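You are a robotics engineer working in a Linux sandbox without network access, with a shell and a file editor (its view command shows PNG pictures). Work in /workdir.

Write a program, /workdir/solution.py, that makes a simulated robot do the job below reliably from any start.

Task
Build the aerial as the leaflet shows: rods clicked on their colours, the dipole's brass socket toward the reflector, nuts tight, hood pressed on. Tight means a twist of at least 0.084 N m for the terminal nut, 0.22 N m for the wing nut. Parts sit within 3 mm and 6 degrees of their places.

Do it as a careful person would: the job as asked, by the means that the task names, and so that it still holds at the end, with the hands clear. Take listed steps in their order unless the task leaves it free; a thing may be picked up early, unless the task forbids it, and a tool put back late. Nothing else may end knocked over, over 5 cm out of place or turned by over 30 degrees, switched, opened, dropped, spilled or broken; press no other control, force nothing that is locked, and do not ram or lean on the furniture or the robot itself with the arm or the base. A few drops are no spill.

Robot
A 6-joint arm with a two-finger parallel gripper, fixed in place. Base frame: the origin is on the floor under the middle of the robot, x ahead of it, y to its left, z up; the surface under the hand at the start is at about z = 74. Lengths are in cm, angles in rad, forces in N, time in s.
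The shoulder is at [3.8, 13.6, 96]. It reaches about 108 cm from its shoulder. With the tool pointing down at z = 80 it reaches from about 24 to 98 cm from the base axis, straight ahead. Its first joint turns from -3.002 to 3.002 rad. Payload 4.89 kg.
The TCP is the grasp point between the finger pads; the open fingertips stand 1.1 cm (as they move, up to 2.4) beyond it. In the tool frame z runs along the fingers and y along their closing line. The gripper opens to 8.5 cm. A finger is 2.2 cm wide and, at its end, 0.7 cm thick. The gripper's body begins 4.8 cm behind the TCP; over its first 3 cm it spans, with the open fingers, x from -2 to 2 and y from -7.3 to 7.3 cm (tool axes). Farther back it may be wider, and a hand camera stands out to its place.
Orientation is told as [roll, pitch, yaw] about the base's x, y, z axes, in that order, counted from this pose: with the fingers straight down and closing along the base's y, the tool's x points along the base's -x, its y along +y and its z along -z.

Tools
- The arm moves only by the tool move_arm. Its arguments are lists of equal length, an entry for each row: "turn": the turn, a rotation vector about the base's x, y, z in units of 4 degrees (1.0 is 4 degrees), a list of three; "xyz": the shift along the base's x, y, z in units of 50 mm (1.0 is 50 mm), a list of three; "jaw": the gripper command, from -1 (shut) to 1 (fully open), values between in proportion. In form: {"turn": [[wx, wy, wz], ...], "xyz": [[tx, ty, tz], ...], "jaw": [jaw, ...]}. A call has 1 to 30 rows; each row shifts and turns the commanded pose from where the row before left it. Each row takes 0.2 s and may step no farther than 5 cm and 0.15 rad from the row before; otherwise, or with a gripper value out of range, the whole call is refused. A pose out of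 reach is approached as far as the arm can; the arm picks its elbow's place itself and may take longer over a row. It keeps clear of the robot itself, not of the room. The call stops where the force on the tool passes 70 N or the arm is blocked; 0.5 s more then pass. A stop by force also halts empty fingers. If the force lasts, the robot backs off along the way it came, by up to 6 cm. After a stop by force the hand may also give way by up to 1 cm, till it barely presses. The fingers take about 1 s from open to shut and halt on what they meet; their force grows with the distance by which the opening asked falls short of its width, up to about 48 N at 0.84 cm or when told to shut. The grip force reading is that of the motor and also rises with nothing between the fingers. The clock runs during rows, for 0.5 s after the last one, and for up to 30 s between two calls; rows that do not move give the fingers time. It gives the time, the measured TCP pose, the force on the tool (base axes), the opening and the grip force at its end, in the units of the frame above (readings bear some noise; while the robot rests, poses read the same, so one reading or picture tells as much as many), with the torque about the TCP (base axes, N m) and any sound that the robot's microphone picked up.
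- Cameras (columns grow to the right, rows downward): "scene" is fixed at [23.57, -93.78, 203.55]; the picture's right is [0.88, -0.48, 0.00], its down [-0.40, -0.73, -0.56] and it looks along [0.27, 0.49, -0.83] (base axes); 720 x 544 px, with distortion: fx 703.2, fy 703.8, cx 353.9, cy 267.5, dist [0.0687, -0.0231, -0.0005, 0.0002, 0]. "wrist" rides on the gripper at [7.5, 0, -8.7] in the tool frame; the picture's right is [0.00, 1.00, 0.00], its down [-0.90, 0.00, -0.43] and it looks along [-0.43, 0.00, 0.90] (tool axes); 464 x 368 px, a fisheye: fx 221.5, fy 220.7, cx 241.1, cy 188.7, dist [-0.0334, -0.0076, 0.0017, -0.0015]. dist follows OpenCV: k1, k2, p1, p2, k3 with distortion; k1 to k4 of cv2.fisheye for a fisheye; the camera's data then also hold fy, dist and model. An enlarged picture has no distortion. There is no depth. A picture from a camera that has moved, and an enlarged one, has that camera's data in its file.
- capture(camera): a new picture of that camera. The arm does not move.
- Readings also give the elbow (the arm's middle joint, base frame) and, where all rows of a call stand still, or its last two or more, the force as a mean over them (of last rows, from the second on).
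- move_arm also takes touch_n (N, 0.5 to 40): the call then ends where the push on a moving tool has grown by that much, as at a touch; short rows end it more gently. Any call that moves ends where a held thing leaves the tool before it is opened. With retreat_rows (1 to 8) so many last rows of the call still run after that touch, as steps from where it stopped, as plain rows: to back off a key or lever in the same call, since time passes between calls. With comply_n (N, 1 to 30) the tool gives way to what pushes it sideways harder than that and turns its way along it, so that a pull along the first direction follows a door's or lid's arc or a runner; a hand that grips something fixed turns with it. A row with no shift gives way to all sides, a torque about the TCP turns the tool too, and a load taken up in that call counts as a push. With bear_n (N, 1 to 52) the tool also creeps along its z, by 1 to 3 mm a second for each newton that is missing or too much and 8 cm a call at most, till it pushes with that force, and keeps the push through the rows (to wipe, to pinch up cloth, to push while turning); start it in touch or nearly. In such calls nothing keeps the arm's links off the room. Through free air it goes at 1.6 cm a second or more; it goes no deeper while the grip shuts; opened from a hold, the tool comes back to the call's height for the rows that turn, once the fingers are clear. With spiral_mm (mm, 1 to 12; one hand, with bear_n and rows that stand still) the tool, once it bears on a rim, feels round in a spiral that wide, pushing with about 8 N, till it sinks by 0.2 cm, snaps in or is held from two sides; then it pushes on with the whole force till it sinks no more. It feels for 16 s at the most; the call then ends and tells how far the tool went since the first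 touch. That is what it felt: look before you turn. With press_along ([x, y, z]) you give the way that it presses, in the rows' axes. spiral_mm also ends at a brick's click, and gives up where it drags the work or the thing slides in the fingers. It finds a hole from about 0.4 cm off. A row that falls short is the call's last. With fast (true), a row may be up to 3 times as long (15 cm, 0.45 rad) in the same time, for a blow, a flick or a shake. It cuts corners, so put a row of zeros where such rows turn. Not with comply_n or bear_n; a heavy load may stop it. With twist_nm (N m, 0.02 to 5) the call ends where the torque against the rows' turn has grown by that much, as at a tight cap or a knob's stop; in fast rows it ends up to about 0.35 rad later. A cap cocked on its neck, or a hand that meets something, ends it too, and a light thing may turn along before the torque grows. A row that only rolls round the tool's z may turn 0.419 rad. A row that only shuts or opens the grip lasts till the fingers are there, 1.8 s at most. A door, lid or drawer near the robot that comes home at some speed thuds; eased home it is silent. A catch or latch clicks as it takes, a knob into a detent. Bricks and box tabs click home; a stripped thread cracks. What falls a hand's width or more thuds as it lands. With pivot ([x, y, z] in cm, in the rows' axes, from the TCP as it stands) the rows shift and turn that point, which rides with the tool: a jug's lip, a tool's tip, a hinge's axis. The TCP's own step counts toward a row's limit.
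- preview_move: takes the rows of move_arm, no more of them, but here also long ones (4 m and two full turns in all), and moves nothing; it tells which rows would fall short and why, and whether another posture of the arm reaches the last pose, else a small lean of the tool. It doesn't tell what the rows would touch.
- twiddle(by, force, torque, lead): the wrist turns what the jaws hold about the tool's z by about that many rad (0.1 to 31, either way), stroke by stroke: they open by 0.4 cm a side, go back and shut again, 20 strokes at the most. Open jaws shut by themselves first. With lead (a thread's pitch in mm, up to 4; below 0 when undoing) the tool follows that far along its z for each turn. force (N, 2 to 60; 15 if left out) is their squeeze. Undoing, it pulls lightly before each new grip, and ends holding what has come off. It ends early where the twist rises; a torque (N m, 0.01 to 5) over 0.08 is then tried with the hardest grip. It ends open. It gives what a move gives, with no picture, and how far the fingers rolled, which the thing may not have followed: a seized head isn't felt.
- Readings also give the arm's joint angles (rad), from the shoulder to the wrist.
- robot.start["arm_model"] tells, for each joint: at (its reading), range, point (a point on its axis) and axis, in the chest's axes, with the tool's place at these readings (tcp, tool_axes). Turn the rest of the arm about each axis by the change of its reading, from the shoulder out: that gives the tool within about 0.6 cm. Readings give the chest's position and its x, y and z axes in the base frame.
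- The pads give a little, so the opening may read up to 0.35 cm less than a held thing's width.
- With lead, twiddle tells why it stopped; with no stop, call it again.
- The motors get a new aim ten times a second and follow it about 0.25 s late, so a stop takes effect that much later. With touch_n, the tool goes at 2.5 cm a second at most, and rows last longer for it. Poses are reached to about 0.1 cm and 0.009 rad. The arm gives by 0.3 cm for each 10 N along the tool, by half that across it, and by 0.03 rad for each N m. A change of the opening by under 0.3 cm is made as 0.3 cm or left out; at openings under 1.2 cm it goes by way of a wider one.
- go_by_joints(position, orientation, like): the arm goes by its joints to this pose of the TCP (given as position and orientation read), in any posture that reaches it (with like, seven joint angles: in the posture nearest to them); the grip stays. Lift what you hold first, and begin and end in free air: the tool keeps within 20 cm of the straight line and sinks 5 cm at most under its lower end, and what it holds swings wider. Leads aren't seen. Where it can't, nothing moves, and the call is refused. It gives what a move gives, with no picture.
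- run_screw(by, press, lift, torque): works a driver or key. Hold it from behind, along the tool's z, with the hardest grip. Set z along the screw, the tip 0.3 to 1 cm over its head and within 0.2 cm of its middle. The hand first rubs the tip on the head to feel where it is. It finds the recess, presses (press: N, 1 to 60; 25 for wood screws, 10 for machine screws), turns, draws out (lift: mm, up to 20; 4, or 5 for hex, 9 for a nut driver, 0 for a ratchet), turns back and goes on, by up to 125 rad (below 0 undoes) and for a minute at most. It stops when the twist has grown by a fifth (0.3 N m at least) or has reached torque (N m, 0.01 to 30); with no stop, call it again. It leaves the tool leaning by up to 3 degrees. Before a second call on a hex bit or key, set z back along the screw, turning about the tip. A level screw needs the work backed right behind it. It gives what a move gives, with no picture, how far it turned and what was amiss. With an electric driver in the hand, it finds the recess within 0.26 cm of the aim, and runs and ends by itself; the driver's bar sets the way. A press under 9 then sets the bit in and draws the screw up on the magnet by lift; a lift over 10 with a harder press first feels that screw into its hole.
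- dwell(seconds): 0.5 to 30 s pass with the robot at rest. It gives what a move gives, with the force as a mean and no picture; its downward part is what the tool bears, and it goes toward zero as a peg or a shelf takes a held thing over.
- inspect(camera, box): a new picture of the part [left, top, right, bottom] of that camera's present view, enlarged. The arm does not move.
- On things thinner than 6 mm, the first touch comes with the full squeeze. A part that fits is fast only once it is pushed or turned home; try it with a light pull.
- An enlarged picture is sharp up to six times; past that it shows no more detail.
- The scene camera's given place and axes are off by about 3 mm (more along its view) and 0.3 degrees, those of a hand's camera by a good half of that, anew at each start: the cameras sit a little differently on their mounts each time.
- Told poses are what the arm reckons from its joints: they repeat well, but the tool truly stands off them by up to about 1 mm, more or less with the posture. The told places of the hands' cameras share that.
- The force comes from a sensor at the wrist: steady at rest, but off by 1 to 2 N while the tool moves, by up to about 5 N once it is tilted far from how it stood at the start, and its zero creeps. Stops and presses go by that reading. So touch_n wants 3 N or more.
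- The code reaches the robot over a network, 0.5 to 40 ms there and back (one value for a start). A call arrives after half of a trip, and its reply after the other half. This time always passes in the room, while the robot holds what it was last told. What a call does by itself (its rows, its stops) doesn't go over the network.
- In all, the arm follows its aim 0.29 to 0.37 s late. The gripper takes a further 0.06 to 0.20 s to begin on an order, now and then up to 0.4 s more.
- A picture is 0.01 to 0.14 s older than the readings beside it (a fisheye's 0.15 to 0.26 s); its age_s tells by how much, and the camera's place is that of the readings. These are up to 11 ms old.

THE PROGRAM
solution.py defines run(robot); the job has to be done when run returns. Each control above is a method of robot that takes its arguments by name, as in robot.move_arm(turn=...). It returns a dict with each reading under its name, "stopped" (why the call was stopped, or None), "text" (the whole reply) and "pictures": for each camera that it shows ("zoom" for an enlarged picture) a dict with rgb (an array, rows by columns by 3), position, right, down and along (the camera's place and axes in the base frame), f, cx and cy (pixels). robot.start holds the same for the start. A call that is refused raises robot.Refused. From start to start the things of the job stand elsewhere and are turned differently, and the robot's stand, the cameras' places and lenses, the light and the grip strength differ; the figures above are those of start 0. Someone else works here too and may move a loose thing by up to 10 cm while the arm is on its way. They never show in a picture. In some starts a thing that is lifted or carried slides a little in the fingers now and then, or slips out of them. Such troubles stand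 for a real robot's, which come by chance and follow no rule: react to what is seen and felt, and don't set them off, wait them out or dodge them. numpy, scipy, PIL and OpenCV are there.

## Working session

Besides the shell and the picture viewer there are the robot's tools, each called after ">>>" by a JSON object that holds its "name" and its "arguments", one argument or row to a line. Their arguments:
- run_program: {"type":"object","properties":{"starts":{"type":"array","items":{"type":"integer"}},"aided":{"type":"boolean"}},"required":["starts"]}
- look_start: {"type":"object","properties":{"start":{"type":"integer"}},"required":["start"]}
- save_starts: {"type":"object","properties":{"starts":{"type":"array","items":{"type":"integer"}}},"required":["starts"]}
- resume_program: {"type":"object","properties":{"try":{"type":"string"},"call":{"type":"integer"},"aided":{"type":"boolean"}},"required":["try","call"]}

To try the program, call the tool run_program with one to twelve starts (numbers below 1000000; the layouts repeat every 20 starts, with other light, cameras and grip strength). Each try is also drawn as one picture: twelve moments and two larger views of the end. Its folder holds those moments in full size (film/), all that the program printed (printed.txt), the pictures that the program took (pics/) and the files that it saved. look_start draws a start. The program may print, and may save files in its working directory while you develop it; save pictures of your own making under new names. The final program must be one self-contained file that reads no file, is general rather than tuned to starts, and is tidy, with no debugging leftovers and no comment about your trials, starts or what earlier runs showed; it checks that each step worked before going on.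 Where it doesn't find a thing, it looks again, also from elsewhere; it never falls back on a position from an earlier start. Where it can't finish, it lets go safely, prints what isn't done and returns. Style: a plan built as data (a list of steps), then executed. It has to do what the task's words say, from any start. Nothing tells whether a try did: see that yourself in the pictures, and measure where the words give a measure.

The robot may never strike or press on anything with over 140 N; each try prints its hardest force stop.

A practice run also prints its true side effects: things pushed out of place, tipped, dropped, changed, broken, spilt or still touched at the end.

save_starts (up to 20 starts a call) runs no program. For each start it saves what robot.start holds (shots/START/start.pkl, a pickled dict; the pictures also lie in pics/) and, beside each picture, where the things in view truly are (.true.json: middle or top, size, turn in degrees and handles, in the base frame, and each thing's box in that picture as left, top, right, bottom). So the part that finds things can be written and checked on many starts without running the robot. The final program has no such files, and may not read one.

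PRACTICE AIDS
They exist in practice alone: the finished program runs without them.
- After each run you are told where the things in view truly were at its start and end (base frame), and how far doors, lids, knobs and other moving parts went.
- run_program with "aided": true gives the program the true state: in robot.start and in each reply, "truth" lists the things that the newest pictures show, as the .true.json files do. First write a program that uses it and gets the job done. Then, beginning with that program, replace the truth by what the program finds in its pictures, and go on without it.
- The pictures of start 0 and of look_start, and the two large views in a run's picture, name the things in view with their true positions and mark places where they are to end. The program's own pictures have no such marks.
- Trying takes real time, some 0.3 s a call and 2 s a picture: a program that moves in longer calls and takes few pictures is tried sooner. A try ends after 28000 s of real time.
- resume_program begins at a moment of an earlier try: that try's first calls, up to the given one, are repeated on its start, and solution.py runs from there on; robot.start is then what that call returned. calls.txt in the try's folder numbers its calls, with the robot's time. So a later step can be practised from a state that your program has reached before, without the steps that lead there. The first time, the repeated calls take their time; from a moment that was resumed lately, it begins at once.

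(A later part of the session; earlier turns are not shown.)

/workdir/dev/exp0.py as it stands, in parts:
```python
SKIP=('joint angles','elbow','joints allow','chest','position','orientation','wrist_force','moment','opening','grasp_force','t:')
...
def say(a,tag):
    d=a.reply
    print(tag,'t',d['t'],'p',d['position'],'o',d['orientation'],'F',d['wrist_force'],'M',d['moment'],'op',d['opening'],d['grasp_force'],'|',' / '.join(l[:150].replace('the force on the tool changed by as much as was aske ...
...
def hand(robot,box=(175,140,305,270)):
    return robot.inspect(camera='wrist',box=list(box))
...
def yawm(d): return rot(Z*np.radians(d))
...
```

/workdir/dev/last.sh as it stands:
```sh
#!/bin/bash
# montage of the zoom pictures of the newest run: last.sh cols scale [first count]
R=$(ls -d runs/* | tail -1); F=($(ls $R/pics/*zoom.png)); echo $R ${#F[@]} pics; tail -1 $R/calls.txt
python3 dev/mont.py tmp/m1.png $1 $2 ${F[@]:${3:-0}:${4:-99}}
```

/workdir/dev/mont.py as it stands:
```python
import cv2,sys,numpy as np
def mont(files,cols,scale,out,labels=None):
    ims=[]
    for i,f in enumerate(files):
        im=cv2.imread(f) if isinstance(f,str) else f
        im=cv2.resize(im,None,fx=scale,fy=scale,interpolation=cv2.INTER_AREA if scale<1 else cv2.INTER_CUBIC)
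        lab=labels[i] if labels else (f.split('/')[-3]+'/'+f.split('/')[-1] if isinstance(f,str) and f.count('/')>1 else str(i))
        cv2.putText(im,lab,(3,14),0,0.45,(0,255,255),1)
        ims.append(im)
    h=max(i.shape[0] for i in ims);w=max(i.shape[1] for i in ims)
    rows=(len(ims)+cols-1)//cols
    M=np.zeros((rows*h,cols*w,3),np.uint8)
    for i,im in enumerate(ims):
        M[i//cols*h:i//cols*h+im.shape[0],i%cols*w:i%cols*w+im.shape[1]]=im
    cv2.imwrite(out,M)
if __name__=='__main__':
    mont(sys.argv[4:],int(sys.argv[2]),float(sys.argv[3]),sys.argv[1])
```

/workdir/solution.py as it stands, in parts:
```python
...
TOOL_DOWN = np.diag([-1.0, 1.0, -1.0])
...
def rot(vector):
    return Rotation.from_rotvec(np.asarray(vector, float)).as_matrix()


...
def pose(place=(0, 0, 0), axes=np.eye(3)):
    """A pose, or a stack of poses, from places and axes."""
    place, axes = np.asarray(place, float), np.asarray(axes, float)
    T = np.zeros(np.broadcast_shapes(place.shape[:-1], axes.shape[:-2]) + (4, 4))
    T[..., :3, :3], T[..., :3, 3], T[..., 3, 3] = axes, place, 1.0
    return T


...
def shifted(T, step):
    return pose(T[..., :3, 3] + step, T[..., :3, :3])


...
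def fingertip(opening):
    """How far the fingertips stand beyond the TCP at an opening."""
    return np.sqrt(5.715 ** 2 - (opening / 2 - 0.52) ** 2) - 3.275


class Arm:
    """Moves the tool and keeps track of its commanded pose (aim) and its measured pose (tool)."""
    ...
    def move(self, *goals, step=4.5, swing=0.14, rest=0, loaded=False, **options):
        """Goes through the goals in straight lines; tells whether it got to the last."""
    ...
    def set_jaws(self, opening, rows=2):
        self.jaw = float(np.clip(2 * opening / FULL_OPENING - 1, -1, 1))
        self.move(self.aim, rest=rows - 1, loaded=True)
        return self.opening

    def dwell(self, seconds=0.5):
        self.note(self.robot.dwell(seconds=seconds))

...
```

>>> {"name": "resume_program", "arguments": {
  "try": "010_start0",
  "call": 30
}}

```text
start 0: the program ran to its end; ended at 108 s after 31 calls; force stops 0; side effects: wj wing nut is still touched; picture: runs/011_start0/film.png
truly, at the start (base frame, cm): reflector bar middle [51.2, -50.9, 75.0], turned -173.0 degrees; balun board middle [73.3, -10.9, 74.6], turned -63.0 degrees; wing nut middle [55.7, -36.3, 74.7], turned 161.0 degrees; folded dipole middle [53.4, -20.0, 76.1], turned -129.0 degrees; terminal nut middle [80.7, -59.1, 74.6], turned -151.0 degrees; terminal nut middle [70.7, -29.0, 74.6], turned -158.0 degrees; weather hood middle [66.8, -51.0, 76.1], turned 162.0 degrees; director rod middle [73.0, 49.0, 75.0], turned 93.0 degrees; director rod middle [77.2, 43.6, 75.0], turned 49.0 degrees; director rod middle [73.6, 6.1, 75.0], turned 92.0 degrees; director rod middle [62.3, 30.6, 75.0], turned 163.0 degrees; director rod middle [53.7, 5.4, 75.0], turned 56.0 degrees; long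 batten middle [71.2, 31.7, 75.2], turned -82.0 degrees
truly, at the end (base frame, cm): reflector bar middle [66.3, 12.7, 79.8], turned -89.0 degrees; balun board middle [73.3, -10.9, 74.6], turned -63.0 degrees; wing nut middle [66.3, 12.8, 82.1], turned -68.0 degrees; folded dipole middle [53.4, -20.0, 76.1], turned -129.0 degrees; terminal nut middle [80.7, -59.1, 74.6], turned -151.0 degrees; terminal nut middle [70.7, -29.0, 74.6], turned -158.0 degrees; weather hood middle [66.8, -51.0, 76.1], turned 162.0 degrees; director rod middle [73.6, 6.1, 75.0], turned 92.0 degrees; director rod middle [62.3, 30.6, 75.0], turned 163.0 degrees; director rod middle [53.7, 5.4, 75.0], turned 56.0 degrees; long batten middle [71.2, 31.7, 75.2], turned -82.0 degrees; leaflet middle [96.2, -9.2, 87.3], turned -80.0 degrees
wing down t 68.6 p [52.1, -8.01, 76.68] o [-0.002, -0.001, 1.042] F [-0.1, -0.5, 0.6] M [0.07, -0.01, 0.02] op 3.02 0.0 | 
wing shut t 70.5 p [52.1, -8.01, 76.68] o [-0.002, -0.001, 1.042] F [0.0, -0.6, 0.7] M [0.08, -0.01, 0.02] op 1.37 48.0 | mean force: [-0.02, -0.61, 0.56]
over t 75.1 p [66.32, 12.78, 85.46] o [0.0, -0.002, 1.572] F [-0.1, -0.1, 0.3] M [0.02, -0.03, 0.02] op 1.22 47.6 | 
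touch t 78.1 p [66.35, 12.78, 84.57] o [0.002, -0.003, 1.571] F [0.0, -0.3, 0.8] M [0.06, 0.0, 0.01] op 1.22 47.9 | stopped in row 12: touch
goal [66.3        12.73       84.48716465]
turn t 80.0 p [66.28, 12.82, 84.09] o [0.003, 0.0, 0.002] F [-2.9, 0.8, 1.2] M [0.08, -0.02, 0.06] op 1.22 47.6 | 
turn t 81.8 p [66.28, 12.82, 84.07] o [-0.002, 0.002, -1.573] F [-3.7, 0.9, 3.9] M [0.1, 0.01, 0.05] op 1.22 47.4 | 
regrip t 88.3 p [66.27, 12.74, 83.96] o [0.003, 0.0, 1.574] F [-2.8, -0.4, 0.7] M [0.03, 0.02, 0.03] op 1.22 48.1 | mean force: [-1.77, -0.51, 0.86]
turn t 90.2 p [66.21, 12.82, 83.93] o [0.003, 0.0, 0.003] F [-4.0, 1.3, 3.2] M [0.02, 0.0, 0.04] op 1.22 47.8 | 
turn t 92.1 p [66.26, 12.87, 83.91] o [0.0, 0.004, -1.567] F [-2.4, 3.3, 4.9] M [0.06, 0.04, 0.04] op 1.22 47.6 | 
regrip t 98.4 p [66.27, 12.73, 83.76] o [0.001, -0.005, 1.571] F [-2.3, -0.6, -0.1] M [0.06, 0.1, 0.04] op 1.22 47.2 | mean force: [-1.18, -0.55, -0.08]
turn t 100.3 p [66.17, 12.82, 83.74] o [0.002, -0.002, 0.005] F [-7.6, 3.0, 5.7] M [0.0, 0.04, 0.05] op 1.22 47.8 | 
turn t 102.2 p [66.26, 12.88, 83.71] o [0.0, 0.007, -1.565] F [-2.2, 3.6, 2.7] M [0.04, 0.05, 0.04] op 1.22 47.8 | 
regrip t 108.5 p [66.3, 12.74, 83.58] o [0.0, -0.009, 1.571] F [-2.1, -0.4, 0.9] M [0.07, 0.04, 0.02] op 1.22 47.5 | mean force: [-1.01, -0.34, 0.79]
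```

```bash
cd /workdir; dev/last.sh 5 0.65
```

```text
runs/011_start0 9 pics
61 108.5 s move_arm
```

View /workdir/tmp/m1.png

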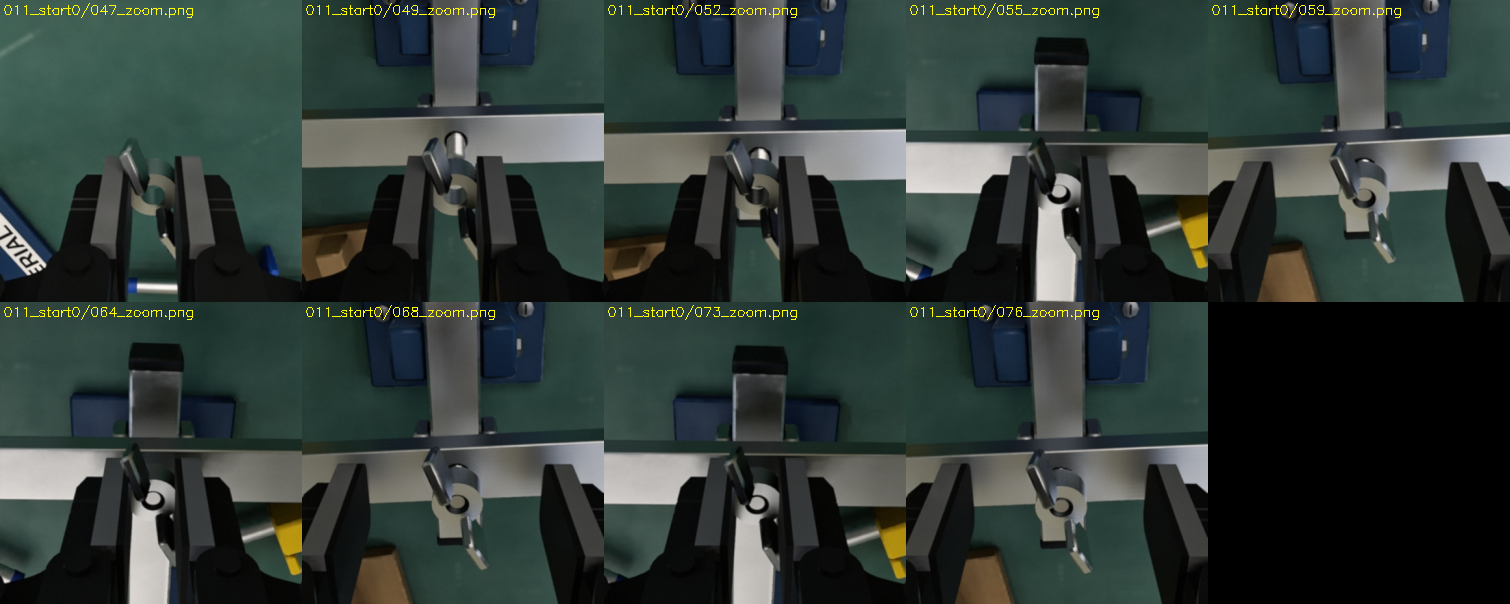

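```bash
cd /workdir; cat > dev/e1.py <<'EOF'
def run(robot):
    a=Arm(robot)
    a.set_jaws(4.6)
    z=81.27+0.92
    def G(yaw,z): return pose([66.3,12.76,z+fingertip(0.36)],yawm(yaw)@TOOL_DOWN)
    a.move(G(112,z))
    for i in range(14):
        a.set_jaws(0); say(a,'regrip')
        ok=a.move(G(22,z-.025),G(-68,z-.05),swing=.41,twist_nm=0.08,loaded=True); say(a,'turn'); z-=.05
        if not ok: break
        a.set_jaws(4.6)
        a.move(G(22,z),G(112,z),swing=.41)
    hand(robot)
    for i in range(8):
        a.move(a.aim@pose(axes=rot(Z*.04)),loaded=True); say(a,'tight')
        a.dwell(); print('    ',a.torque,a.reply['orientation'])
        if a.torque[2]>0.4: break
    a.set_jaws(4.6); say(a,'open'); hand(robot)
    a.move(shifted(a.aim,Z*5)); hand(robot)
EOF
cat src/10*.py src/20*.py src/30*.py src/40*.py dev/exp0.py dev/e1.py > solution.py
```

```text
(no output)
```

>>> {"name": "resume_program", "arguments": {
  "try": "011_start0",
  "call": 61
}}

```text
start 0: the program ran to its end; ended at 162 s after 37 calls; force stops 0; side effects: none; picture: runs/012_start0/film.png
truly, at the start (base frame, cm): reflector bar middle [51.2, -50.9, 75.0], turned -173.0 degrees; balun board middle [73.3, -10.9, 74.6], turned -63.0 degrees; wing nut middle [55.7, -36.3, 74.7], turned 161.0 degrees; folded dipole middle [53.4, -20.0, 76.1], turned -129.0 degrees; terminal nut middle [80.7, -59.1, 74.6], turned -151.0 degrees; terminal nut middle [70.7, -29.0, 74.6], turned -158.0 degrees; weather hood middle [66.8, -51.0, 76.1], turned 162.0 degrees; director rod middle [73.0, 49.0, 75.0], turned 93.0 degrees; director rod middle [77.2, 43.6, 75.0], turned 49.0 degrees; director rod middle [73.6, 6.1, 75.0], turned 92.0 degrees; director rod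 middle [62.3, 30.6, 75.0], turned 163.0 degrees; director rod middle [53.7, 5.4, 75.0], turned 56.0 degrees; long batten middle [71.2, 31.7, 75.2], turned -82.0 degrees
truly, at the end (base frame, cm): reflector bar middle [66.3, 12.7, 79.8], turned -89.0 degrees; balun board middle [73.3, -10.9, 74.6], turned -63.0 degrees; wing nut middle [66.3, 12.8, 81.9], turned -57.0 degrees; folded dipole middle [53.4, -20.0, 76.1], turned -129.0 degrees; terminal nut middle [80.7, -59.1, 74.6], turned -151.0 degrees; terminal nut middle [70.7, -29.0, 74.6], turned -158.0 degrees; weather hood middle [66.8, -51.0, 76.1], turned 162.0 degrees; director rod middle [73.0, 49.0, 75.0], turned 93.0 degrees; director rod middle [77.2, 43.6, 75.0], turned 49.0 degrees; director rod middle [73.6, 6.1, 75.0], turned 92.0 degrees; director rod middle [62.3, 30.6, 75.0], turned 163.0 degrees; director rod middle [53.7, 5.4, 75.0], turned 56.0 degrees; long batten middle [71.2, 31.7, 75.2], turned -82.0 degrees; leaflet middle [96.2, -9.2, 87.3], turned -80.0 degrees
t 115.9 p [66.24, 12.94, 84.62] o [-0.005, 0.002, -1.181] F [-4.0, 4.5, 2.8] M [0.22, 0.07, 0.04] op 0.29 43.2 | 
regrip t 122.2 p [66.28, 12.76, 84.56] o [0.0, -0.002, 1.954] F [-1.4, -1.1, 0.2] M [0.05, 0.04, 0.0] op 0.29 42.7 | mean force: [-0.7, -0.83, 0.19]
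turn t 125.2 p [66.25, 12.88, 84.5] o [-0.002, 0.002, -1.185] F [-2.4, 0.4, 0.9] M [0.29, 0.14, 0.04] op 0.29 42.5 | 
regrip t 131.3 p [66.3, 12.78, 84.51] o [0.001, -0.002, 1.955] F [-2.1, -1.1, 0.4] M [0.0, 0.05, 0.01] op 0.29 43.1 | mean force: [-1.3, -0.73, 0.3]
turn t 134.8 p [66.26, 12.86, 84.49] o [-0.002, 0.002, -1.183] F [-3.6, 0.0, 2.6] M [0.08, 0.08, 0.04] op 0.29 42.7 | 
regrip t 141.0 p [66.29, 12.74, 84.39] o [0.002, 0.0, 1.96] F [-2.9, -1.5, 0.5] M [0.07, -0.04, 0.01] op 0.29 42.7 | mean force: [-1.51, -1.29, 0.55]
turn t 144.1 p [66.21, 12.88, 84.35] o [-0.002, 0.004, -0.688] F [-1.4, -0.2, 0.4] M [0.06, -0.02, -0.02] op 0.29 42.9 | stopped in row 8: the torque grew by the amount asked; the commanded pose is now the measured one
tight t 145.0 p [66.21, 12.88, 84.35] o [-0.001, 0.003, -0.708] F [-0.5, -0.9, 0.1] M [0.13, -0.06, 0.05] op 0.29 43.1 | 
     [ 0.18 -0.02  0.04] [-0.001, 0.003, -0.708]
tight t 146.9 p [66.21, 12.88, 84.35] o [-0.002, 0.003, -0.747] F [0.3, -0.4, -0.3] M [0.09, 0.03, 0.04] op 0.29 43.2 | 
     [0.08 0.07 0.04] [-0.002, 0.003, -0.747]
tight t 148.7 p [66.22, 12.88, 84.35] o [-0.001, 0.003, -0.791] F [0.0, -0.4, 0.1] M [0.07, -0.01, 0.06] op 0.29 43.0 | 
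     [ 0.08 -0.03  0.05] [-0.001, 0.003, -0.791]
tight t 150.6 p [66.22, 12.88, 84.35] o [-0.002, 0.003, -0.829] F [0.0, -0.3, 0.1] M [0.05, -0.01, 0.06] op 0.29 43.0 | 
     [ 0.07 -0.02  0.04] [-0.002, 0.003, -0.829]
tight t 152.5 p [66.22, 12.88, 84.35] o [0.0, 0.004, -0.866] F [-0.3, -0.6, 0.2] M [0.08, -0.05, 0.06] op 0.29 42.7 | 
     [ 0.11 -0.06  0.04] [0.0, 0.004, -0.867]
tight t 154.4 p [66.22, 12.89, 84.35] o [0.0, 0.003, -0.909] F [0.0, -0.4, 0.1] M [0.06, -0.03, 0.07] op 0.29 43.8 | 
     [ 0.07 -0.01  0.05] [0.0, 0.003, -0.909]
tight t 156.4 p [66.23, 12.89, 84.35] o [0.0, 0.004, -0.948] F [-0.1, -0.4, 0.2] M [0.06, -0.01, 0.07] op 0.29 42.9 | 
     [ 0.1  -0.03  0.06] [0.0, 0.005, -0.949]
tight t 158.3 p [66.23, 12.89, 84.35] o [0.0, 0.005, -0.988] F [0.0, -0.8, 0.0] M [0.11, 0.0, 0.08] op 0.29 43.2 | 
     [ 0.13 -0.04  0.07] [0.0, 0.005, -0.988]
open t 161.0 p [66.23, 12.89, 84.35] o [0.0, 0.005, -0.988] F [-0.4, -0.5, 0.0] M [0.07, -0.05, 0.01] op 4.61 0.1 | mean force: [-0.35, -0.57, 0.1]
```

```bash
cd /workdir; cat > dev/e1.py <<'EOF'
def run(robot):
    a=Arm(robot)
    z=84.35
    def G(yaw,z): return pose([66.28,12.78,z],yawm(yaw)@TOOL_DOWN)
    a.move(G(33,z),G(123,z),swing=.41)
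    a.dwell(1); print('zero',a.torque)
    a.set_jaws(0); say(a,'regrip')
    for i in range(24):
        a.move(a.aim@pose(axes=rot(Z*.2)),loaded=True,rest=2)
        print(a.reply['orientation'][2],a.torque,a.force,[l for l in a.reply['text'].split('\n') if not l.startswith(SKIP)])
    a.set_jaws(4.6); say(a,'open'); hand(robot)
    a.move(shifted(a.aim,Z*5)); hand(robot)
EOF
cat src/10*.py src/20*.py src/30*.py src/40*.py dev/exp0.py dev/e1.py > solution.py; tail -4 runs/012_start0/calls.txt
```

```text
95 161.0 s move_arm
96 161.0 s inspect
97 162.0 s move_arm
98 162.1 s inspect
```

>>> {"name": "resume_program", "arguments": {
  "try": "012_start0",
  "call": 95
}}

```text
start 0: the program ran to its end; ended at 205 s after 31 calls; force stops 0; side effects: none; picture: runs/013_start0/film.png
truly, at the start (base frame, cm): reflector bar middle [51.2, -50.9, 75.0], turned -173.0 degrees; balun board middle [73.3, -10.9, 74.6], turned -63.0 degrees; wing nut middle [55.7, -36.3, 74.7], turned 161.0 degrees; folded dipole middle [53.4, -20.0, 76.1], turned -129.0 degrees; terminal nut middle [80.7, -59.1, 74.6], turned -151.0 degrees; terminal nut middle [70.7, -29.0, 74.6], turned -158.0 degrees; weather hood middle [66.8, -51.0, 76.1], turned 162.0 degrees; director rod middle [73.0, 49.0, 75.0], turned 93.0 degrees; director rod middle [77.2, 43.6, 75.0], turned 49.0 degrees; director rod middle [73.6, 6.1, 75.0], turned 92.0 degrees; director rod middle [62.3, 30.6, 75.0], turned 163.0 degrees; director rod middle [53.7, 5.4, 75.0], turned 56.0 degrees; long batten middle [71.2, 31.7, 75.2], turned -82.0 degrees
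truly, at the end (base frame, cm): reflector bar middle [66.3, 12.7, 79.8], turned -89.0 degrees; balun board middle [73.3, -10.9, 74.6], turned -63.0 degrees; wing nut middle [66.3, 12.8, 81.9], turned 28.0 degrees; folded dipole middle [53.4, -20.0, 76.1], turned -129.0 degrees; terminal nut middle [80.7, -59.1, 74.6], turned -151.0 degrees; terminal nut middle [70.7, -29.0, 74.6], turned -158.0 degrees; weather hood middle [66.8, -51.0, 76.1], turned 162.0 degrees; director rod middle [73.0, 49.0, 75.0], turned 93.0 degrees; director rod middle [77.2, 43.6, 75.0], turned 49.0 degrees; director rod middle [73.6, 6.1, 75.0], turned 92.0 degrees; director rod middle [62.3, 30.6, 75.0], turned 163.0 degrees; director rod middle [53.7, 5.4, 75.0], turned 56.0 degrees; long batten middle [71.2, 31.7, 75.2], turned -82.0 degrees; leaflet middle [96.2, -9.2, 87.3], turned -80.0 degrees
zero [ 0.08 -0.02  0.01]
regrip t 167.0 p [66.3, 12.79, 84.37] o [-0.002, -0.005, 2.143] F [1.3, 0.7, -0.1] M [0.06, -0.07, 0.02] op 0.29 42.9 | mean force: [0.49, 0.12, 0.1]
1.944 [0.1  0.01 0.04] [-0.1 -0.8  0.3] ['mean force: [-0.04, -0.61, 0.25]']
1.745 [0.05 0.   0.03] [-0.3 -0.5 -0.2] ['mean force: [-0.19, -0.48, -0.08]']
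1.548 [0.05 0.01 0.02] [-0.3 -0.3 -0.1] ['mean force: [-0.3, -0.37, -0.04]']
1.349 [ 0.06 -0.04  0.03] [-0.5 -0.3  0.5] ['mean force: [-0.3, -0.43, 0.43]']
1.145 [0.05 0.05 0.06] [ 0.1 -0.2  0. ] ['mean force: [0.04, -0.35, -0.12]']
0.948 [0.04 0.09 0.03] [ 0.4 -0.1 -0.2] ['mean force: [0.31, -0.17, -0.02]']
0.749 [0.11 0.09 0.05] [-2.4  0.8 -0.2] ['mean force: [-2.59, 0.81, -0.01]']
0.545 [ 0.17 -0.01  0.04] [-3.5  0.3  0.2] ['mean force: [-3.26, 0.39, 0.28]']
0.347 [0.13 0.14 0.06] [-2.2  0.8  0.8] ['mean force: [-2.4, 0.86, 0.68]']
0.15 [0.12 0.01 0.05] [-3.2  0.7  0.3] ['mean force: [-3.19, 0.78, 0.33]']
-0.058 [0.12 0.   0.07] [-3.   0.7 -0.1] ['mean force: [-3.0, 0.77, 0.33]']
-0.256 [0.05 0.11 0.05] [-2.4  1.2  0.1] ['mean force: [-2.7, 1.02, 0.23]']
-0.456 [ 0.1  -0.04  0.06] [-1.5  3.2  0.4] ['mean force: [-1.58, 3.26, 0.33]']
-0.653 [ 0.17 -0.02  0.04] [-0.9  3.   0.3] ['mean force: [-1.15, 3.14, 0.21]']
-0.85 [ 0.08 -0.03  0.07] [-1.7  3.4  0.4] ['mean force: [-1.63, 3.33, 0.37]']
-1.057 [0.24 0.14 0.07] [-1.   2.8  0.5] ['mean force: [-1.27, 2.98, 0.38]']
-1.255 [0.14 0.03 0.06] [-1.5  3.6 -0.1] ['mean force: [-1.52, 3.41, 0.04]']
-1.452 [-0.03 -0.04  0.05] [-1.5  3.7 -0.1] ['mean force: [-1.31, 3.56, 0.13]']
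-1.653 [0.08 0.05 0.06] [-1.1  3.1  0.6] ['mean force: [-1.22, 3.13, 0.46]']
-1.854 [0.08 0.01 0.05] [1.4 2.2 0.1] ['mean force: [0.08, 2.98, 0.13]']
-2.054 [0.02 0.01 0.06] [2.  2.4 0.5] ['mean force: [1.97, 2.38, 0.39]']
-2.253 [0.05 0.03 0.04] [ 2.1  2.2 -0.1] ['mean force: [2.13, 2.13, 0.01]']
-2.452 [ 0.16 -0.01  0.05] [2.1 2.  0.4] ['mean force: [2.0, 1.94, 0.24]']
-2.66 [ 0.21 -0.14  0.04] [1.2 2.2 0.1] ['mean force: [1.22, 2.05, 0.03]']
open t 204.3 p [66.26, 12.75, 84.36] o [-0.002, 0.005, -2.66] F [0.1, -0.3, 0.0] M [0.04, 0.02, 0.01] op 4.61 0.1 | mean force: [0.27, 0.13, -0.16]
```

```bash
cd /workdir; ls; ls src dev runs; wc -l src/*.py dev/*.py
```

```text
dev
pics
runs
shots
solution.py
src
start0
tmp
dev:
base0.py
e1.py
exp0.py
last.sh
meas.py
mont.py
t1.py

runs:
002_start1
003_start0
004_start0
005_start0
006_start0
007_start0
008_start0
009_start0
010_start0
011_start0
012_start0
013_start0

src:
10_geometry.py
20_shapes.py
30_arm.py
40_motion.py
   85 src/10_geometry.py
  188 src/20_shapes.py
   80 src/30_arm.py
  193 src/40_motion.py
   38 dev/base0.py
   12 dev/e1.py
   50 dev/exp0.py
   27 dev/meas.py
   17 dev/mont.py
   12 dev/t1.py
  702 total
```

```bash
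cd /workdir; cat src/10_geometry.py src/20_shapes.py
```

```text
"""Builds the aerial of the leaflet from parts that lie scattered on the bench.

Lengths are in cm, angles in rad, forces in N. A pose is a 4 x 4 matrix in the robot's base frame.
"""
import itertools
from collections import namedtuple

import cv2
import numpy as np
from scipy.spatial.transform import Rotation

# ---------------------------------------------------------------- geometry

X, Y, Z = np.eye(3)
TOOL_DOWN = np.diag([-1.0, 1.0, -1.0])
BENCH_Z = 74.0


def unit(v):
    v = np.asarray(v, float)
    return v / np.maximum(np.linalg.norm(v, axis=-1, keepdims=True), 1e-9)


def rot(vector):
    return Rotation.from_rotvec(np.asarray(vector, float)).as_matrix()


def rotvec(matrix):
    return Rotation.from_matrix(matrix).as_rotvec()


def pose(place=(0, 0, 0), axes=np.eye(3)):
    """A pose, or a stack of poses, from places and axes."""
    place, axes = np.asarray(place, float), np.asarray(axes, float)
    T = np.zeros(np.broadcast_shapes(place.shape[:-1], axes.shape[:-2]) + (4, 4))
    T[..., :3, :3], T[..., :3, 3], T[..., 3, 3] = axes, place, 1.0
    return T


def inv(T):
    back = np.swapaxes(T[..., :3, :3], -1, -2)
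    return pose(-(back @ T[..., :3, 3:])[..., 0], back)


def carry(T, points):
    """Points of a frame, seen from outside it."""
    return np.asarray(points) @ np.swapaxes(T[..., :3, :3], -1, -2) + T[..., None, :3, 3]


def at(T, point):
    return T[..., :3, :3] @ np.asarray(point, float) + T[..., :3, 3]


def shifted(T, step):
    return pose(T[..., :3, 3] + step, T[..., :3, :3])


def turned(T, vector, centre):
    R = rot(vector)
    return pose((R @ (T[..., :3, 3] - centre)[..., None])[..., 0] + centre, R @ T[..., :3, :3])


def swing_onto(a, b):
    """The smallest turn that takes direction a to direction b, as a rotation vector."""
    normal = np.cross(a, b)
    return unit(normal) * np.arctan2(np.linalg.norm(normal, axis=-1), np.sum(a * b, -1))[..., None]


def gap(A, B):
    """Distance and angle between two poses."""
    return np.linalg.norm(A[:3, 3] - B[:3, 3]), np.linalg.norm(rotvec(B[:3, :3] @ A[:3, :3].T))


def line(A, B, step, swing):
    """Evenly spaced poses after A, up to B."""
    distance, angle = gap(A, B)
    n = int(max(1, np.ceil(distance / step - 1e-6), np.ceil(angle / swing - 1e-6)))
    share = np.arange(1, n + 1)[:, None] / n
    return pose(A[:3, 3] + share * (B[:3, 3] - A[:3, 3]), rot(share * rotvec(B[:3, :3] @ A[:3, :3].T)) @ A[:3, :3])


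def wrap(angle):
    return (angle + np.pi) % (2 * np.pi) - np.pi


# ---------------------------------------------------------------- shapes

Solid = namedtuple("Solid", "frame half round colour bevel")
Hole = namedtuple("Hole", "centre radius")


def box(colour, xs, ys, zs, bevel=0.0, frame=pose()):
    spans = np.array([xs, ys, zs], float)
    return Solid(frame @ pose(spans.mean(1)), np.abs(spans[:, 1] - spans[:, 0]) / 2, False, colour, bevel)


def tube(colour, start, end, radius):
    start, end = np.array(start, float), np.array(end, float)
    axes = rot(swing_onto(Z, unit(end - start) * np.sign(end[2] - start[2] + 1e-9)))
    half = np.array([radius, radius, np.linalg.norm(end - start) / 2])
    return Solid(pose((start + end) / 2, axes), half, True, colour, 0.0)


def both(size):
    return -size, size


def spread(half, spacing, ends=False):
    """Evenly spread places between -half and half."""
    n = int(np.ceil(2 * half / spacing - 1e-6))
    return np.linspace(-half, half, n + 1) if ends else (np.arange(n) + 0.5) * 2 * half / n - half


def ring(radius, spacing, least):
    n = max(least, int(np.ceil(2 * np.pi * radius / spacing)))
    angles = (np.arange(n) + 0.5) * 2 * np.pi / n
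    return np.c_[np.cos(angles), np.sin(angles), np.zeros(n)]


def solid_skin(solid, spacing, ends):
    """Rows of place, normal and area over a solid's surface; with ends, its edges are among them."""
    rows, half = [], solid.half
    if solid.round:
        out, levels = ring(half[0], spacing, 8), spread(half[2], spacing, ends)
        area = 4 * np.pi * half[0] * half[2] / (len(out) * len(levels))
        rows += [[*(n * half[0] + Z * z), *n, area] for n in out for z in levels]
        rows += [[*(n * half[0] * 0.65 + s * Z * half[2]), *(s * Z), np.pi * half[0] ** 2 / len(out)]
                 for n in out for s in both(1)]
    else:
        for i, j, k in ((0, 1, 2), (1, 2, 0), (2, 0, 1)):
            us, vs, e = spread(half[j], spacing, ends), spread(half[k], spacing, ends), np.eye(3)
            area = 4 * half[j] * half[k] / (len(us) * len(vs))
            rows += [[*(s * half[i] * e[i] + u * e[j] + v * e[k]), *(s * e[i]), area]
                     for u in us for v in vs for s in both(1)]
    rows = np.array(rows)
    return np.c_[carry(solid.frame, rows[:, :3]), rows[:, 3:6] @ solid.frame[:3, :3].T, rows[:, 6]]


def solid_edges(solid, spacing):
    """Rows of place, tangent, the normals of the two faces that meet there, and the edge's rounding."""
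    rows, half, e = [], solid.half, np.eye(3)
    if solid.round:
        rows += [[*(Z * z), *Z, *X, *-X, half[0]] for z in spread(half[2], spacing) for _ in both(1)]
        for row in rows[::2]:
            row[3:6] = -Z
        rows += [[*(n * half[0] + s * Z * half[2]), *np.cross(Z, n), *(s * Z), *n, 0.0]
                 for n in ring(half[0], spacing * 0.7, 10) for s in both(1)]
    else:
        core = half - solid.bevel
        for i, j, k in ((0, 1, 2), (1, 2, 0), (2, 0, 1)):
            rows += [[*(u * e[i] + a * core[j] * e[j] + b * core[k] * e[k]), *e[i], *(a * e[j]), *(b * e[k]), solid.bevel]
                     for u in spread(core[i], spacing) for a in both(1) for b in both(1)]
    rows, R = np.array(rows), solid.frame[:3, :3]
    return np.c_[carry(solid.frame, rows[:, :3]), rows[:, 3:6] @ R.T, rows[:, 6:9] @ R.T, rows[:, 9:12] @ R.T, rows[:, 12]]


class Shape:
    """A rigid thing as coloured boxes and tubes, with upright holes in its top faces."""

    def __init__(self, solids, holes=(), spacing=0.5):
        self.solids, self.holes = solids, holes
        self.frames = np.array([s.frame for s in solids])
        self.halves = np.array([s.half for s in solids])
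        self.rounds = np.array([s.round for s in solids])
        self.corners = [carry(s.frame, [n * s.half[0] + z * Z for n in ring(1, 9, 12) for z in both(s.half[2])] if s.round
                              else list(itertools.product(*map(both, s.half)))) for s in solids]
        self.hull = np.concatenate(self.corners)
        self.low, self.high = self.hull.min(0), self.hull.max(0)
        self.middle, self.radius = (self.low + self.high) / 2, np.linalg.norm(self.high - self.low) / 2
        self.outline = self.bare([solid_skin(s, max(spacing, 0.6), True) for s in solids], -0.03)[0][:, :3]
        self.skin, self.skin_solid = self.bare([solid_skin(s, spacing, False) for s in solids], 0.005)
        self.edges, self.edge_solid = self.bare([solid_edges(s, spacing * 0.6) for s in solids], -0.03)
        rims = [[*(np.array(h.centre) + n * h.radius), *np.cross(Z, n), *Z, *Z, 0.0] for h in holes for n in ring(1, 9, 16)]
        self.edges = np.concatenate([self.edges, np.reshape(rims, (-1, 13))])
        self.edge_solid = np.r_[self.edge_solid, np.full(len(rims), -1)]

    def bare(self, samples, margin):
        """The samples of the solids that are not buried in another solid, and the solid of each."""
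        owner = np.concatenate([np.full(len(rows), i) for i, rows in enumerate(samples)])
        rows = np.concatenate(samples)
        distances = self.distances(rows[:, :3] + (0.01 * rows[:, 3:6] if margin > 0 else 0))
        distances[owner, np.arange(len(rows))] = np.inf
        keep = distances.min(0) > margin
        return rows[keep], owner[keep]

    def local(self, points):
        return (points - self.frames[:, None, :3, 3]) @ self.frames[:, :3, :3]

    def distances(self, points):
        """Signed distance of each point (columns) from each solid (rows)."""
        p = self.local(points)
        q = np.abs(p) - self.halves[:, None]
        q[self.rounds, :, 0] = np.hypot(p[self.rounds, :, 0], p[self.rounds, :, 1]) - self.halves[self.rounds, :1]
        q[self.rounds, :, 1] = -1e3
        return np.sqrt(np.square(np.maximum(q, 0)).sum(-1)) + np.minimum(q.max(-1), 0)

    def hides(self, points, eye, own=None):
        """Which points the shape hides from the eye; own names a solid for each point that is passed over."""
        start = self.local(points)
        ray = self.local(eye[None]) - start
        ray = np.where(np.abs(ray) < 1e-9, 1e-9, ray)
        half = np.maximum(self.halves - 0.02 - 0.4 * np.array([s.bevel for s in self.solids])[:, None], 0.01)[:, None]
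        t0, t1 = (-half - start) / ray, (half - start) / ray
        enter, leave = np.minimum(t0, t1).max(-1), np.maximum(t0, t1).min(-1)
        a = np.square(ray[..., :2]).sum(-1)
        b = (start * ray)[..., :2].sum(-1) / a
        root = np.sqrt(np.maximum(b * b - (np.square(start[..., :2]).sum(-1) - half[..., 0] ** 2) / a, 0))
        enter = np.where(self.rounds[:, None], np.maximum(enter, -b - root), enter)
        leave = np.where(self.rounds[:, None], np.minimum(leave, -b + root), leave)
        hit = (leave > np.maximum(enter, 0.002)) & (enter < 1)
        if own is not None:
            hit &= np.arange(len(self.solids))[:, None] != own
        return hit.any(0)


def saddle(colour, length):
    """The two legs with which a part straddles the boom."""
    return [box(colour, both(length / 2), (s * 0.78, s * 1.26), (-1.2, 0), 0.12) for s in both(1)]


def rod_shape(colour, length):
    ends = [tube(c, (0, s * a, 1.2), (0, s * b, 1.2), r) for s in both(1)
            for c, a, b, r in (("tube", 1.25, length / 2 - 0.5, 0.3), (colour, length / 2 - 0.5, length / 2, 0.36))]
    return Shape([box(colour, both(1.0), both(1.26), (0, 1.8), 0.15)] + saddle(colour, 2.0) + ends, spacing=0.45)


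def dipole_shape():
    bend = [(1.5 * np.cos(a), 9.05 + 1.5 * np.sin(a)) for a in np.linspace(0, np.pi, 7)]
    path = [(1.5, 3.7)] + bend + [(-1.5, 3.7)]
    loops = [tube("tube", (a[0], s * a[1], 0.9), (b[0], s * b[1], 0.9), 0.3) for s in both(1) for a, b in zip(path, path[1:])]
    return Shape([box("black", both(2.1), both(3.7), (0, 1.6), 0.15), box("black", both(1.87), both(3.47), (1.4, 2.0), 0.08),
                  tube("brass", (-2.1, 0, 1.0), (-3.1, 0, 1.0), 0.45)] + saddle("black", 3.0) + loops
                 + [tube("tube", (0, y, 2.0), (0, y, 3.1), 0.2) for y in both(2.1)], spacing=0.7)


def jig_shape():
    bands = [box(colour, (x - 1.5, x + 1.5), both(0.76), (4.49, 6.01), 0.1) for colour, x in STATIONS.items()]
    pips = [tube("tube", (x, 0, 6), (x, 0, 6.3), 0.3) for x in STATIONS.values()]
    posts = [box("navy", (x - 0.75, x + 0.75), both(1.72), (0.6, 5.45), 0.12) for x in (-4.4, 20.25)]
    caps = [box("black", xs, both(0.77), (4.48, 6.02), 0.08) for xs in ((-11.05, -10.7), (30.4, 30.75))]
    return Shape([box("metal", (-10.7, 30.4), both(0.75), (4.5, 6), 0.1), box("navy", (-7.45, 23.95), both(3.5), (0, 0.6), 0.1),
                  tube("tube", (STUD_X, 0, 6), (STUD_X, 0, 7.8), 0.3)] + bands + pips + posts + caps, spacing=0.8)


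def batten_shape(length):
    return Shape([box("wood", both(length / 2), both(3.0), (0, 0.8), 0.05),
                  box("wood", both(length / 2), both(0.72), (0.8, 2.4), 0.08)], spacing=1.0)


STUD_X, BOOM_TOP = -7.8, 6.0
STATIONS = {"black": 0.0, "red": 6.5, "orange": 12.0, "yellow": 17.5, "green": 23.0, "blue": 28.5}
ROD_LENGTHS = {"red": 17.6, "orange": 16.6, "yellow": 15.6, "green": 14.6, "blue": 13.6}
SHAPES = {
    "jig": jig_shape(),
    "long batten": batten_shape(20.5),
    "short batten": batten_shape(11.0),
    "board": Shape([box("wood", both(13.5), both(2.8), (0, 0.8), 0.05)], spacing=1.0),
    "leaflet": Shape([box("paper", both(21.0), both(0.15), (0, 29.7), frame=pose((0, -9.6, 0), rot(-0.47 * X))),
                      box("paper", both(21.0), (-9.6, 9.6), (0, 0.2))], spacing=3.0),
    "reflector": Shape([box("metal", both(0.9), both(12.0), (0, 0.8), 0.06)] + saddle("metal", 1.8),
                       [Hole((0, 0, 0.8), 0.38)], spacing=0.7),
    "wing nut": Shape([tube("tube", (0, 0, 0), (0, 0, 0.8), 0.69)]
                      + [box("metal", both(0.57), both(0.18), both(0.6), 0.06, pose((s * 1.13, 0, 0.96), rot(s * 0.22 * Y)))
                         for s in both(1)], [Hole((0, 0, 0.8), 0.31)], spacing=0.25),
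    "dipole": dipole_shape(),
    "balun": Shape([box("green", both(1.2), both(2.9), (0, 0.16)), box("core", both(0.9), both(0.65), (0.16, 1.3), 0.25)],
                   [Hole((0, y, 0.16), 0.28) for y in both(2.1)], spacing=0.4),
    "nut": Shape([tube("brass", (0, 0, 0), (0, 0, 1.7), 0.645)], [Hole((0, 0, 1.7), 0.21)], spacing=0.25),
    "hood": Shape([box("grey", both(2.1), both(3.7), (0, 2.9), 0.03)], spacing=0.7),
    **{colour + " rod": rod_shape(colour, length) for colour, length in ROD_LENGTHS.items()},
}
```

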